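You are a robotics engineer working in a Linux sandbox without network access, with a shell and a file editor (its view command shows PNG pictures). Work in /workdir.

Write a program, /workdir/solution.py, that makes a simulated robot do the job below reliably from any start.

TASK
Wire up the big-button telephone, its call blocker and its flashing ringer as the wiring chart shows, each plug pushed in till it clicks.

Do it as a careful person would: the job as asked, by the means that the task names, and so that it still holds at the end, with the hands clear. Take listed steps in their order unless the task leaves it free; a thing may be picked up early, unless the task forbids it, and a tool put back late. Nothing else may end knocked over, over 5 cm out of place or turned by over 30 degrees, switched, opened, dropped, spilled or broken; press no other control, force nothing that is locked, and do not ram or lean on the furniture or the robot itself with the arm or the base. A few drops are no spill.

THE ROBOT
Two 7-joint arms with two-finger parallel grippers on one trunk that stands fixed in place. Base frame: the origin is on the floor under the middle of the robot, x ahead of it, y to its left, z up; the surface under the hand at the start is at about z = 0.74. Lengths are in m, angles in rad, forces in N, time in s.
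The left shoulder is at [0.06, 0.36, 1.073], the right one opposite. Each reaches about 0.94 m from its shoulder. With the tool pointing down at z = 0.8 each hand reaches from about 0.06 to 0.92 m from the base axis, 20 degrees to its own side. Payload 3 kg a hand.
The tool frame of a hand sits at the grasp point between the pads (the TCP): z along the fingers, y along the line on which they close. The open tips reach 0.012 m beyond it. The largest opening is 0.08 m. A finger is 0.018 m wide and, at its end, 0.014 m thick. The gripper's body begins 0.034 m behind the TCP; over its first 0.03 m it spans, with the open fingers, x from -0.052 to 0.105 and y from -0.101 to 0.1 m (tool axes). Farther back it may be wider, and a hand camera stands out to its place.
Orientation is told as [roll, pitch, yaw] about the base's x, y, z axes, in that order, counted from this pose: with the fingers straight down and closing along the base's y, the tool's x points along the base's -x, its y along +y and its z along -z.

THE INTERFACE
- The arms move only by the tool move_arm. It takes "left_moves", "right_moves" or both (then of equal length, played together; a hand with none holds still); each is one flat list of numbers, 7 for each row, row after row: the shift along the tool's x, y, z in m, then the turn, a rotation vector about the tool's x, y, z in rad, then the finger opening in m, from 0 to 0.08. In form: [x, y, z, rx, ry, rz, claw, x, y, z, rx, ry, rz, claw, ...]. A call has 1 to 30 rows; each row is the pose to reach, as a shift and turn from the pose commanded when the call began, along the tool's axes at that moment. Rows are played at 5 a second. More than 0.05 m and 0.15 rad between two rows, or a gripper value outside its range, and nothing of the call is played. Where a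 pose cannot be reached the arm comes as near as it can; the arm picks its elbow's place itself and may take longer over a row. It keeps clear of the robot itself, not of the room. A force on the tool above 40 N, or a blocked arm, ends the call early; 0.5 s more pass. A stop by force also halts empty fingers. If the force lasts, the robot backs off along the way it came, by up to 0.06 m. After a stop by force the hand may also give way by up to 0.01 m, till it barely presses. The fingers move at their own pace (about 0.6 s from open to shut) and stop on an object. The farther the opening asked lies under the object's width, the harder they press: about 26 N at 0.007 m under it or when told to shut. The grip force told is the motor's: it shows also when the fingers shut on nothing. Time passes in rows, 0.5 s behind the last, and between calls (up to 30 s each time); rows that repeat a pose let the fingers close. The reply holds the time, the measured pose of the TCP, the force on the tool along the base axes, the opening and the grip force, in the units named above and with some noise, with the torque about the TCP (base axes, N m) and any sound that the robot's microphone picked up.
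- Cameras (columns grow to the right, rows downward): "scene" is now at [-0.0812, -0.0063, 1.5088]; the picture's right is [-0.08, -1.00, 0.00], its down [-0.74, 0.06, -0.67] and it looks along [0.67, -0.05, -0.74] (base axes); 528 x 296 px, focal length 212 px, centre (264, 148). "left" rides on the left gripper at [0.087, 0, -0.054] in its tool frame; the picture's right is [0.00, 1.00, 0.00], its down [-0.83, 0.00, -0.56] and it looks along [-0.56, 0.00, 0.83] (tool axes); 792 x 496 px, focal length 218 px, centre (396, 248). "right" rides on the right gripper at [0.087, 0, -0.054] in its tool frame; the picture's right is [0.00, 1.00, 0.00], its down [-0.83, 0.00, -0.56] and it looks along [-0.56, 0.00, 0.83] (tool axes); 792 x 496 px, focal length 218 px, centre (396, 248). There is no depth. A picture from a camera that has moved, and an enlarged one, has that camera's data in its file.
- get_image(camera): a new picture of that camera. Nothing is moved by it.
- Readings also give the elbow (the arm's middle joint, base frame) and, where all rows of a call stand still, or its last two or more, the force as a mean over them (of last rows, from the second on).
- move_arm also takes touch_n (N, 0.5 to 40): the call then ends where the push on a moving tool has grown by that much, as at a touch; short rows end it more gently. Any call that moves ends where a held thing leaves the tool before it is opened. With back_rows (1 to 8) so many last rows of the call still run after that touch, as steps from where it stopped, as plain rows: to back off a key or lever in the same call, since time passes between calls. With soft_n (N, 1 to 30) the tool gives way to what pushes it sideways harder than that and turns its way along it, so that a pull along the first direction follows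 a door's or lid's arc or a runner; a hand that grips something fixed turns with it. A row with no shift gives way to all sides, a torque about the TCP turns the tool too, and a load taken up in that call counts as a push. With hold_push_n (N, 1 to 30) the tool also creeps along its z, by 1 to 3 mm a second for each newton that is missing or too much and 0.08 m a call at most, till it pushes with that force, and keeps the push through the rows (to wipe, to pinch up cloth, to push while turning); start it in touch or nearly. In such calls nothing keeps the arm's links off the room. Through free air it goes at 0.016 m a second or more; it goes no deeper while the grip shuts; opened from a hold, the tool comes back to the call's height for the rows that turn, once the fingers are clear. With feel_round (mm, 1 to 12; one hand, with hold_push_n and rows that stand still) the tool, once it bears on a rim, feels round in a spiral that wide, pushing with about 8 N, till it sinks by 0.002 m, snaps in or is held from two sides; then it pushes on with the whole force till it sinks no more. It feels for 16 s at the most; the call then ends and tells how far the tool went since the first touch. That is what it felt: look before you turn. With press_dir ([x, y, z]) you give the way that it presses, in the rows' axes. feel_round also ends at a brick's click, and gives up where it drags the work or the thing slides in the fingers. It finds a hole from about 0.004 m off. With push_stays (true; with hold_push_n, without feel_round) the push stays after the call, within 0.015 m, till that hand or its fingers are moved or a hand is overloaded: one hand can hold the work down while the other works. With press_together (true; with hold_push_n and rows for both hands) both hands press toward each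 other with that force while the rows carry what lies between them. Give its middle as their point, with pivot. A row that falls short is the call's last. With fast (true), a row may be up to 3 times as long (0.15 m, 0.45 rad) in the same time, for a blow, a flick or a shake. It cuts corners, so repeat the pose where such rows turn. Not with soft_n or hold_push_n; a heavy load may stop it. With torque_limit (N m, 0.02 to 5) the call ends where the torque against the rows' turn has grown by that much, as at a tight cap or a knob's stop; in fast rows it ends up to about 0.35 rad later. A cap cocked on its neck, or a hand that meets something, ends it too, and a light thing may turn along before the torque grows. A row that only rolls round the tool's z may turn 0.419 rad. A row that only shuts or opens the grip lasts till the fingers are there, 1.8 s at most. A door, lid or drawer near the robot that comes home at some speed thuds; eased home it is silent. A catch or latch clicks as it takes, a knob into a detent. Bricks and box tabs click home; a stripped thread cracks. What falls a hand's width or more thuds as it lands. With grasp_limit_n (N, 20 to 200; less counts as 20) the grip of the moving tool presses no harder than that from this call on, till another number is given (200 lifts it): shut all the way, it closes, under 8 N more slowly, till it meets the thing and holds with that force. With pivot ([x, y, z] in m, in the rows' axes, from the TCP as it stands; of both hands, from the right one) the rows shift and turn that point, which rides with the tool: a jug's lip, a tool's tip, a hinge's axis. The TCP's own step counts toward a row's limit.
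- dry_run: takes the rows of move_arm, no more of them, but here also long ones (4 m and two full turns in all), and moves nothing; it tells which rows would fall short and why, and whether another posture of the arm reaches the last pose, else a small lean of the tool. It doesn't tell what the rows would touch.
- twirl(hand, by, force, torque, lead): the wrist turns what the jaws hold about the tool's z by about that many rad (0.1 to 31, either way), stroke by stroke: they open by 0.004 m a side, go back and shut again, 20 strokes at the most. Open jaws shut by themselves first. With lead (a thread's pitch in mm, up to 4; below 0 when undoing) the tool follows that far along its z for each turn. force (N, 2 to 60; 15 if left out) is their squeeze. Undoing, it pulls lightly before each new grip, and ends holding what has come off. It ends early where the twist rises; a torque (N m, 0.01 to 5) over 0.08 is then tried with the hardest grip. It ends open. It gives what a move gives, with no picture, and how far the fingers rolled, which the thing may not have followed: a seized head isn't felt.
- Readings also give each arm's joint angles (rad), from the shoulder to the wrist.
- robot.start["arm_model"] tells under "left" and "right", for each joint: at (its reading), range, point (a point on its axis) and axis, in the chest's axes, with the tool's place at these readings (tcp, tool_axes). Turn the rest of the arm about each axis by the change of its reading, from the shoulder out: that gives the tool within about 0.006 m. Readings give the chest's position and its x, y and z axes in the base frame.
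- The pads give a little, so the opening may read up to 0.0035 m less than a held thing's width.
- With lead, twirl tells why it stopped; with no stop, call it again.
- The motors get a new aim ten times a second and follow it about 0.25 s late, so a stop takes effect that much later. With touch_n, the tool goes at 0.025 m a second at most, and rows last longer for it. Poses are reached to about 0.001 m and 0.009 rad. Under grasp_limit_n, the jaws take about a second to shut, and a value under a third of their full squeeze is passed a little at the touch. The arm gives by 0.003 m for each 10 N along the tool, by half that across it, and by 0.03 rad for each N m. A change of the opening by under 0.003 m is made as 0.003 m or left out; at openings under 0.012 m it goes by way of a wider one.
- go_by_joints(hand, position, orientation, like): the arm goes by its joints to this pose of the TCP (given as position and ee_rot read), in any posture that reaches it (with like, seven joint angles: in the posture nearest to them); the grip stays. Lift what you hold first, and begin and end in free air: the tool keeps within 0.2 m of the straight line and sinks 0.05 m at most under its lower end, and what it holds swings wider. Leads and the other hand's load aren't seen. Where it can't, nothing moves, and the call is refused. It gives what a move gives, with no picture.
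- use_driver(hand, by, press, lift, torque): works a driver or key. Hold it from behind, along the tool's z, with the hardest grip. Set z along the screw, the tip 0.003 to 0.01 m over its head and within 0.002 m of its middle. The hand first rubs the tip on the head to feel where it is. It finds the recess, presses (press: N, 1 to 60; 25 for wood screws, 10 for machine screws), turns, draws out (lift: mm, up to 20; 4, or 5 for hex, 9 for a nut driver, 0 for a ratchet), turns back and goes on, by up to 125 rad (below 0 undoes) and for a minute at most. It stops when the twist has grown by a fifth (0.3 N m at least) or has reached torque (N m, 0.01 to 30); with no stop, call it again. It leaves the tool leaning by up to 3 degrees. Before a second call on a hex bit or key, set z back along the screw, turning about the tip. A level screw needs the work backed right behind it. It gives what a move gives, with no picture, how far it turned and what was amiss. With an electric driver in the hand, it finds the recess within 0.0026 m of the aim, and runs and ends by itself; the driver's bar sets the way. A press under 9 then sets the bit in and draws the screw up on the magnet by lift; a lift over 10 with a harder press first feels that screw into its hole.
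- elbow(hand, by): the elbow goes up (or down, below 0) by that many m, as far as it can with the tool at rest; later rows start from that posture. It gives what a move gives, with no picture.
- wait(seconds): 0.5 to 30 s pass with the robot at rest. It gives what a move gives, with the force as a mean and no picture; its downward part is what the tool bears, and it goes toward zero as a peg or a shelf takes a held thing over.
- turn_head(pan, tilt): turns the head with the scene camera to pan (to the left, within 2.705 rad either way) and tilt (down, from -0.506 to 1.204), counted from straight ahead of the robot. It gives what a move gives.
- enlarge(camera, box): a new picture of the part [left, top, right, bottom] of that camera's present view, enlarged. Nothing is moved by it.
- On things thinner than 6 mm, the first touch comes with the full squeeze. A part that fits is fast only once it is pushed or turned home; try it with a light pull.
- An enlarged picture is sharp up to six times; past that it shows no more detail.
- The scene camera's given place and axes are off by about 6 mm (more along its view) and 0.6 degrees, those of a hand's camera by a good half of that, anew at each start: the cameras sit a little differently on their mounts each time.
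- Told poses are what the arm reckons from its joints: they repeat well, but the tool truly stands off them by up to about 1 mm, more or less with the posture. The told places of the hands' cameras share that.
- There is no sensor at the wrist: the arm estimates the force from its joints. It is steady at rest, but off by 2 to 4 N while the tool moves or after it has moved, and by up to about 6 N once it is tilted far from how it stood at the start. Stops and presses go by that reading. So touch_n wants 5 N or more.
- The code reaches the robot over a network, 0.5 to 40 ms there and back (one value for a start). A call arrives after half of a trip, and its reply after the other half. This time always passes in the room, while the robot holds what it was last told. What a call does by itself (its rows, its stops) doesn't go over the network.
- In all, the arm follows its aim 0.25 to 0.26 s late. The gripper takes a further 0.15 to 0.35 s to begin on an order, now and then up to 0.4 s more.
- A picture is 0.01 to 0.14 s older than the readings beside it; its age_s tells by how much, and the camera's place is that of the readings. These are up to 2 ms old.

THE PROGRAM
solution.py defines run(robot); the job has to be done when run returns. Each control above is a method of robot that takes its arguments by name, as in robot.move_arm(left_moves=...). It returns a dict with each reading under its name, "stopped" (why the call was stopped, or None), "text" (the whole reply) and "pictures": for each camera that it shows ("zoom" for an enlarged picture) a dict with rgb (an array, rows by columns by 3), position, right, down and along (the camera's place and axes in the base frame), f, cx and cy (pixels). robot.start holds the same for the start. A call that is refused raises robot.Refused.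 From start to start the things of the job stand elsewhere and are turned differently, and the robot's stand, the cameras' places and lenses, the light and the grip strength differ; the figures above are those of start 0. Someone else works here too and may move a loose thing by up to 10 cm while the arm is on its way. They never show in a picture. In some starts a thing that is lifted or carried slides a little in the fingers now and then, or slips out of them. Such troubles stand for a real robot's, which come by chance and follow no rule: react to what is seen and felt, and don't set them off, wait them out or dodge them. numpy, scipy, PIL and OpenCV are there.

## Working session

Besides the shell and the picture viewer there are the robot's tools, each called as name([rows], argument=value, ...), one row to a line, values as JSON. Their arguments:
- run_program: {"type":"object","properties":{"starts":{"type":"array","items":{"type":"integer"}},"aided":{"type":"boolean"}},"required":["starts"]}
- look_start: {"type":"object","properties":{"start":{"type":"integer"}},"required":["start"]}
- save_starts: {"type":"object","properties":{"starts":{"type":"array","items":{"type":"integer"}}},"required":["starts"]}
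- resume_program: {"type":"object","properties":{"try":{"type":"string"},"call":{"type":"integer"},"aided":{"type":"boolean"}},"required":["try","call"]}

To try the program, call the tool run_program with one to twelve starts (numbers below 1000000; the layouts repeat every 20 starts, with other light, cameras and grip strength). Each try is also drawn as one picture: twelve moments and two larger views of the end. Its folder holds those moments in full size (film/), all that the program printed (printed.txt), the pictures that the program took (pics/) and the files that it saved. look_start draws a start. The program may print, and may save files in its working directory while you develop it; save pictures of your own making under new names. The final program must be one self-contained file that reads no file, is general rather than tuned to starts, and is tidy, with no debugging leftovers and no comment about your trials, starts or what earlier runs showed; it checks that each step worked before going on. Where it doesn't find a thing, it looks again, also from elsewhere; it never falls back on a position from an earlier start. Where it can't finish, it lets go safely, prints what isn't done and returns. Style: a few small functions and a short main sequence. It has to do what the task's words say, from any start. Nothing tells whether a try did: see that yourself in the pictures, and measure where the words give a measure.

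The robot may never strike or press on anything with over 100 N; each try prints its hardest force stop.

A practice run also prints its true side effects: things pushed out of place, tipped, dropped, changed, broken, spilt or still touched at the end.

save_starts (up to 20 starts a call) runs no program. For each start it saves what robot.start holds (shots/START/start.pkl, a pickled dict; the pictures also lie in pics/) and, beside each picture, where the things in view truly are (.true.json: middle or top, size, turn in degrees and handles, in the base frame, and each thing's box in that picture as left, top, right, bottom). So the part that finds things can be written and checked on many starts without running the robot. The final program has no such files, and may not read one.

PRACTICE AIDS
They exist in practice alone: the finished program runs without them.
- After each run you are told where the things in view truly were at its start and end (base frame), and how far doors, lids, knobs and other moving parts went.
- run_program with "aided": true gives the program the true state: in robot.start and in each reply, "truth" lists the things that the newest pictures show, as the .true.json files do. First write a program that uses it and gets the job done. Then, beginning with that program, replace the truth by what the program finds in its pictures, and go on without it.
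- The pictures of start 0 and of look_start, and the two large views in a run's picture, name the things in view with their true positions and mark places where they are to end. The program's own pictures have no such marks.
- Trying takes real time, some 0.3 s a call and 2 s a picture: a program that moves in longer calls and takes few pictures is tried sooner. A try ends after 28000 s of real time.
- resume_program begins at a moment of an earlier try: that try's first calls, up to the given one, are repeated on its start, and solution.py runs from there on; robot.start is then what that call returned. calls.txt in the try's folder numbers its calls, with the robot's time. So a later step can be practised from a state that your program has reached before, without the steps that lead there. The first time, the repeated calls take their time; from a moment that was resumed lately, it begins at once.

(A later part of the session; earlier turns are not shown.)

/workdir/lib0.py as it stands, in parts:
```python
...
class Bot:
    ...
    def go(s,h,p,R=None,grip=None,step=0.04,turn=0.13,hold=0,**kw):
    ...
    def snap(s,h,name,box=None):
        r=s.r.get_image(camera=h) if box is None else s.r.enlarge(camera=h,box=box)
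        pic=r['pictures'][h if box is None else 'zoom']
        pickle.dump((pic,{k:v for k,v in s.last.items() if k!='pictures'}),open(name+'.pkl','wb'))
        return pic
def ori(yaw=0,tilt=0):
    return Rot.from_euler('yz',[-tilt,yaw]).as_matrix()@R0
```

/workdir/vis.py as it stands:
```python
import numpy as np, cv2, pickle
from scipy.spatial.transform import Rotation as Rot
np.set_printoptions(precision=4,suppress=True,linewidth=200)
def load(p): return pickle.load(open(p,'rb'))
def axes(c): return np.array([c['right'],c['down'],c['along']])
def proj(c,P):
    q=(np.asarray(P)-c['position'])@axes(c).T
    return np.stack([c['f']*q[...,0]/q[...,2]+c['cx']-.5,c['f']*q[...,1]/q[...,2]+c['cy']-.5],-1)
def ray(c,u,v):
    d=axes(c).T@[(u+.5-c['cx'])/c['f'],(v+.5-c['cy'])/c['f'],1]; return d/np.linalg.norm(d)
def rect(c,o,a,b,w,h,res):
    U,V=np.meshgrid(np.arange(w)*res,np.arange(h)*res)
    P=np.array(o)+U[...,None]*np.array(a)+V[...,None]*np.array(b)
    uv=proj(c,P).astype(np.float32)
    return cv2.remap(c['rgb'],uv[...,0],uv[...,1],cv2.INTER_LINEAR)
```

View /workdir/tmp/v.png

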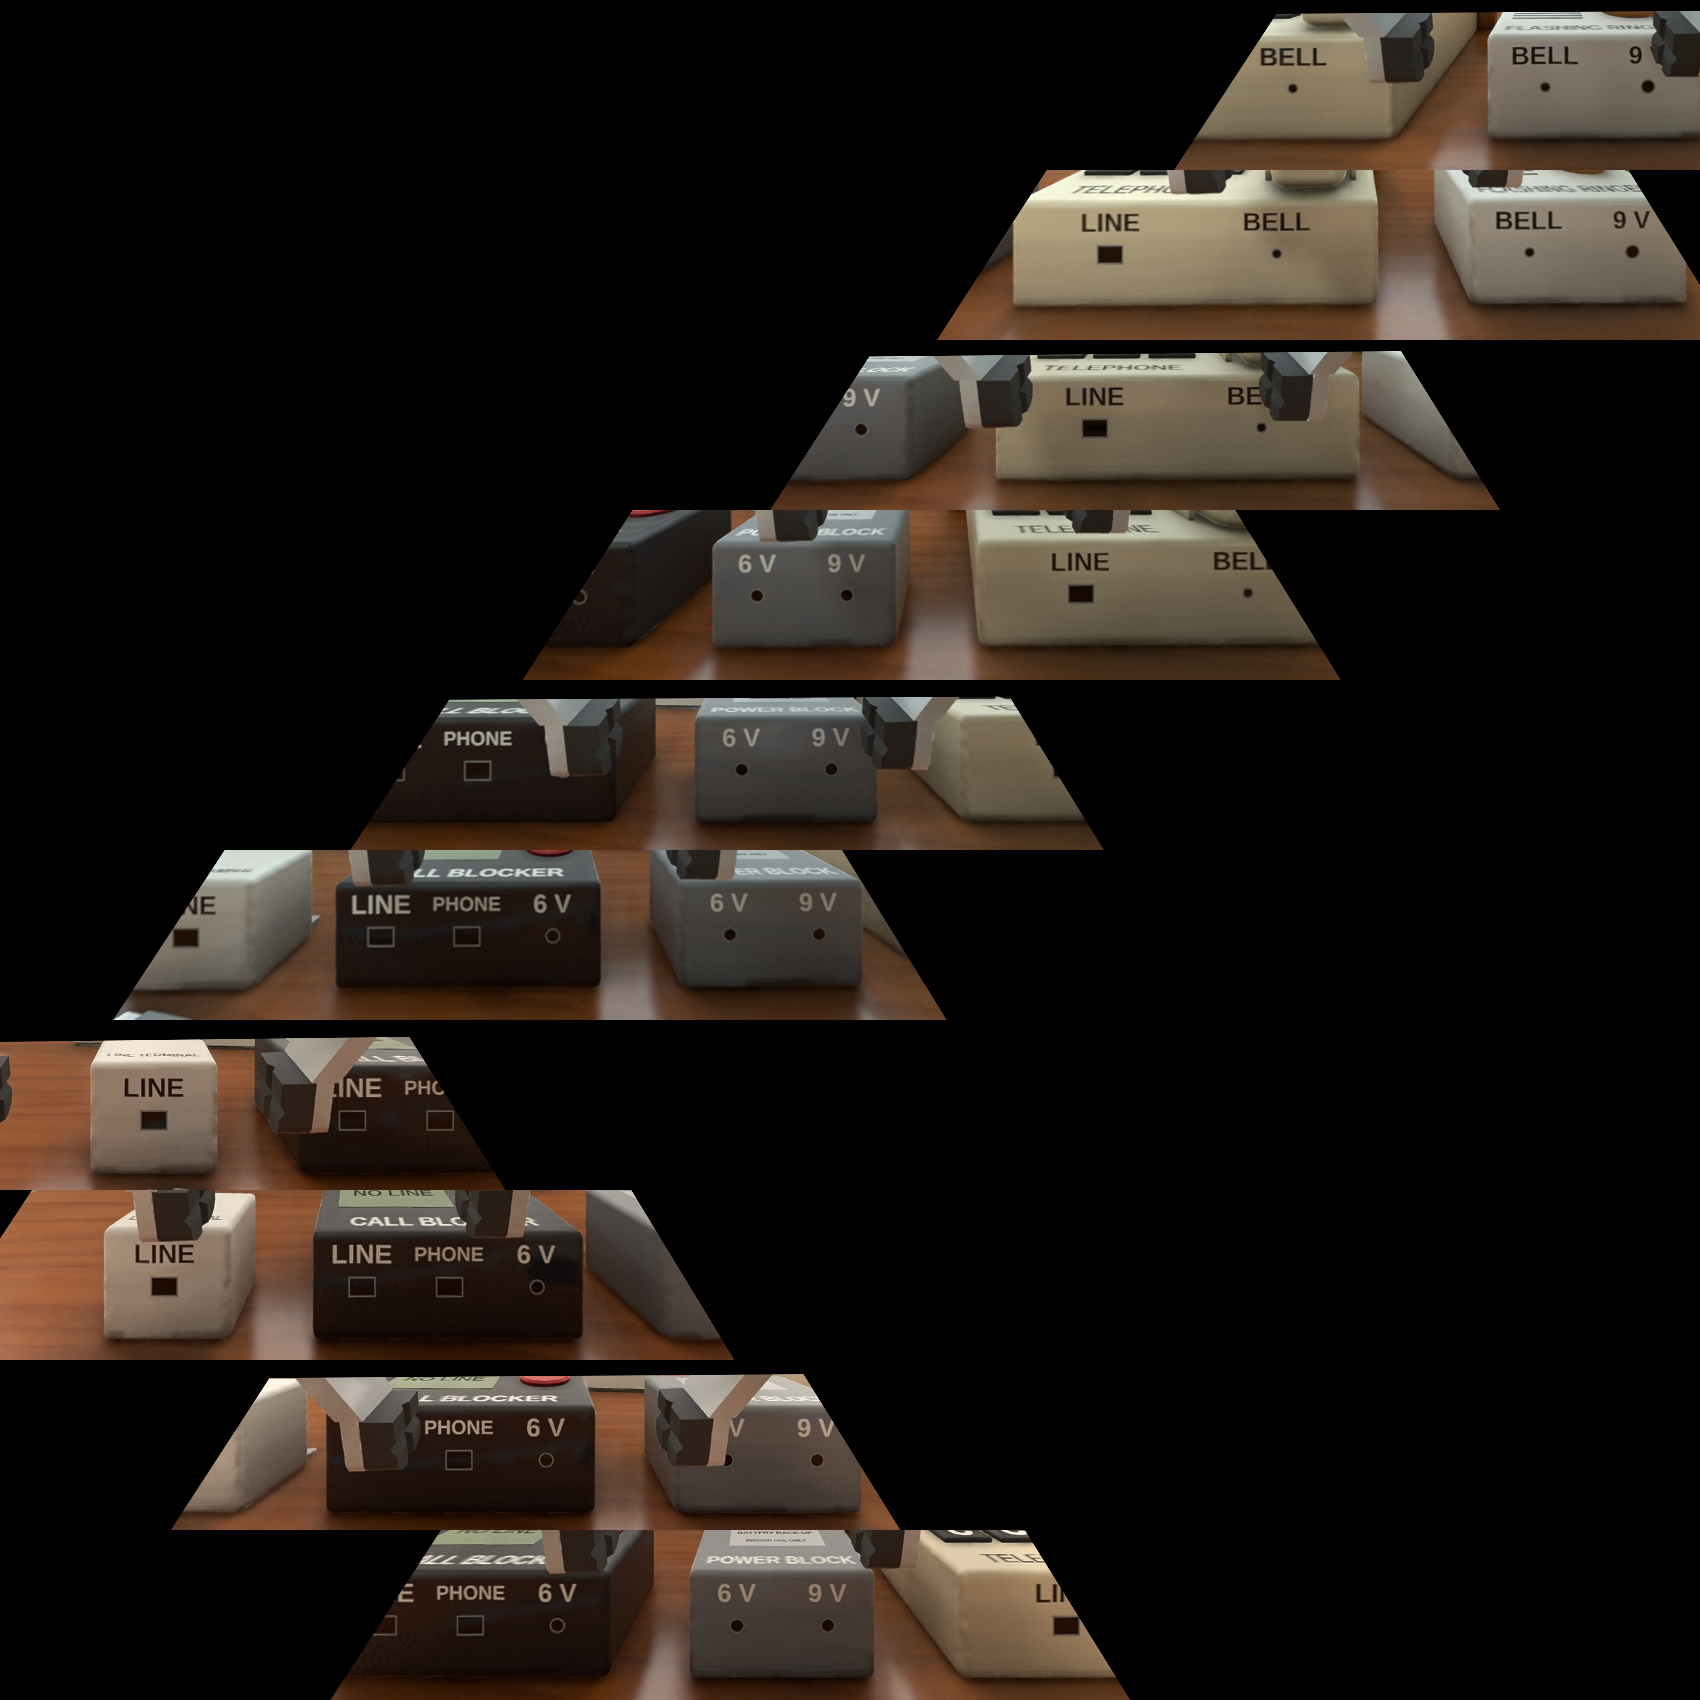

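```bash
cd /workdir; cat > tri.py <<'EOF'
from vis import *
names=['r0','r1','r2','r3','r4','r5','l0','l1','l2','l3']
obs={'tBELL':[(0,1293,88.5),(1,1276.5,254),(2,1261.5,427.5),(3,1247.5,593)],'rBELL':[(0,1545,87),(1,1529.5,252)],'r9':[(0,1648,86.5),(1,1632.5,251.5)],
'tLINE':[(1,1110,254.5),(2,1094.5,428),(3,1081,594)],'p9':[(2,861,429),(3,846.5,595),(4,831,769),(5,819,934)],'p6':[(3,757,595.5),(4,741.5,769.5),(5,730,934.5)],
'b6':[(3,579.5,596.5),(5,552.5,935.5)],'bPH':[(4,477.5,770),(5,466.5,936.5)],'L term':[(6,153.5,1120),(7,163.5,1286.5)],'L bLINE':[(6,352,1120),(7,362,1287)],
'L bPH':[(6,440,1120),(7,449,1287),(8,458.5,1460),(9,470,1625)],'L b6':[(7,537,1287),(8,546,1460),(9,557,1625.5)],'L p9':[(8,817,1460),(9,827.5,1625.5)],
'top t':[(1,1014,202),(3,975,543)],'bot t':[(1,1016,304),(2,998,478),(3,980,644)]}
a=np.array([-0.035,-1,0]); a/=np.linalg.norm(a); o=np.array([0.616+0.035*0.59,0.35,0.82])
for k,ob in obs.items():
    A=np.zeros((3,3)); b=np.zeros(3); L=[]
    for i,u,v in ob:
        c,_=load(f'runs/005_start0/{names[i]}.pkl')
        P=o+a*u*.0005+np.array([0,0,-1])*(v-170*i)*.0005
        d=P-c['position']; d/=np.linalg.norm(d); M=np.eye(3)-np.outer(d,d); A+=M; b+=M@c['position']; L.append((M,c['position']))
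    X=np.linalg.solve(A,b); print(k,X,[round(1000*np.linalg.norm(M@(X-p)),2) for M,p in L])
EOF
python3 tri.py; python3 -c "
import json
for t in json.load(open('shots/17/pics/000_scene.true.json'))['things']+json.load(open('shots/17/pics/000_right.true.json'))['things']+json.load(open('shots/4/pics/000_scene.true.json'))['things']:
    if 'lead' not in t['name']: print(t)
"
```

```text
tBELL [ 0.6277 -0.2854  0.7694] [np.float64(0.46), np.float64(0.43), np.float64(0.31), np.float64(0.47)]
rBELL [ 0.6232 -0.4222  0.7698] [np.float64(0.11), np.float64(0.11)]
r9 [ 0.6213 -0.4782  0.77  ] [np.float64(0.1), np.float64(0.1)]
tLINE [ 0.6302 -0.1954  0.7696] [np.float64(0.4), np.float64(0.32), np.float64(0.21)]
p9 [ 0.6348 -0.0692  0.7694] [np.float64(0.25), np.float64(0.26), np.float64(0.54), np.float64(0.57)]
p6 [ 0.6359 -0.0212  0.7695] [np.float64(0.41), np.float64(0.6), np.float64(0.5)]
b6 [0.6392 0.0735 0.7691] [np.float64(0.32), np.float64(0.32)]
bPH [0.6387 0.1191 0.7702] [np.float64(0.04), np.float64(0.04)]
L term [0.6427 0.273  0.7657] [np.float64(0.1), np.float64(0.1)]
L bLINE [0.6391 0.1686 0.7655] [np.float64(0.03), np.float64(0.03)]
L bPH [0.6373 0.1228 0.7658] [np.float64(0.22), np.float64(0.15), np.float64(0.31), np.float64(0.5)]
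L b6 [0.6358 0.0768 0.7657] [np.float64(0.19), np.float64(0.3), np.float64(0.29)]
L p9 [ 0.6317 -0.0663  0.7651] [np.float64(0.15), np.float64(0.15)]
top t [ 0.6368 -0.1389  0.795 ] [np.float64(0.08), np.float64(0.08)]
bot t [ 0.6354 -0.1416  0.7402] [np.float64(0.43), np.float64(0.4), np.float64(0.07)]
{'name': 'big-button telephone handset', 'centre': [0.742, -0.278, 0.815], 'size': [0.046, 0.176, 0.034], 'yaw': -96.0, 'tilt': 0, 'foot_top_z': [0.798, 0.832], 'box': [299, 88, 313, 116]}
{'name': 'big-button telephone', 'centre': [0.748, -0.218, 0.773], 'size': [0.2, 0.19, 0.065], 'yaw': -96.0, 'tilt': 0, 'foot_top_z': [0.74, 0.805], 'box': [271, 91, 316, 127]}
{'name': 'big-button telephone handset', 'centre': [0.742, -0.278, 0.815], 'size': [0.046, 0.176, 0.034], 'yaw': -96.0, 'tilt': 0, 'foot_top_z': [0.798, 0.832], 'box': [412, 209, 456, 297]}
{'name': 'big-button telephone', 'centre': [0.748, -0.218, 0.773], 'size': [0.2, 0.19, 0.065], 'yaw': -96.0, 'tilt': 0, 'foot_top_z': [0.74, 0.805], 'box': [402, 190, 537, 294]}
{'name': 'wiring chart', 'centre': [0.982, 0.251, 0.873], 'size': [0.42, 0.193, 0.265], 'yaw': -91.0, 'tilt': 0, 'foot_top_z': [0.74, 1.005], 'box': [180, 59, 257, 117]}
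```

```bash
cd /workdir; cat lib0.py > solution.py; cat >> solution.py <<'EOF'
def run(robot):
    b=Bot(robot)
    pr=np.array(b.last['right_position']); pl=np.array(b.last['left_position'])
    b.snap('left','lpad0',[231,250,561,457]); b.snap('right','rpad0',[231,250,561,457])
    b.go('right',[0.55,-0.30,1.0],ori(0,-0.3))
    b.go('left',[0.55,0.22,1.0],ori(0,-0.3))
    b.snap('left','lo'); b.snap('right','ro')
    b.snap('left','lpad1',[231,250,561,457]); b.snap('right','rpad1',[231,250,561,457])
    b.go('right',[0.60,-0.25,0.92],ori(0,-0.6))
    b.go('left',[0.60,0.17,0.92],ori(0,-0.6))
    b.snap('left','lo2'); b.snap('right','ro2')
    b.go('right',[0.55,-0.25,0.92],ori(0,0.3))
    b.go('left',[0.55,0.17,0.92],ori(0,0.3))
    b.snap('left','lo3'); b.snap('right','ro3')
EOF
```

```text
(no output)
```

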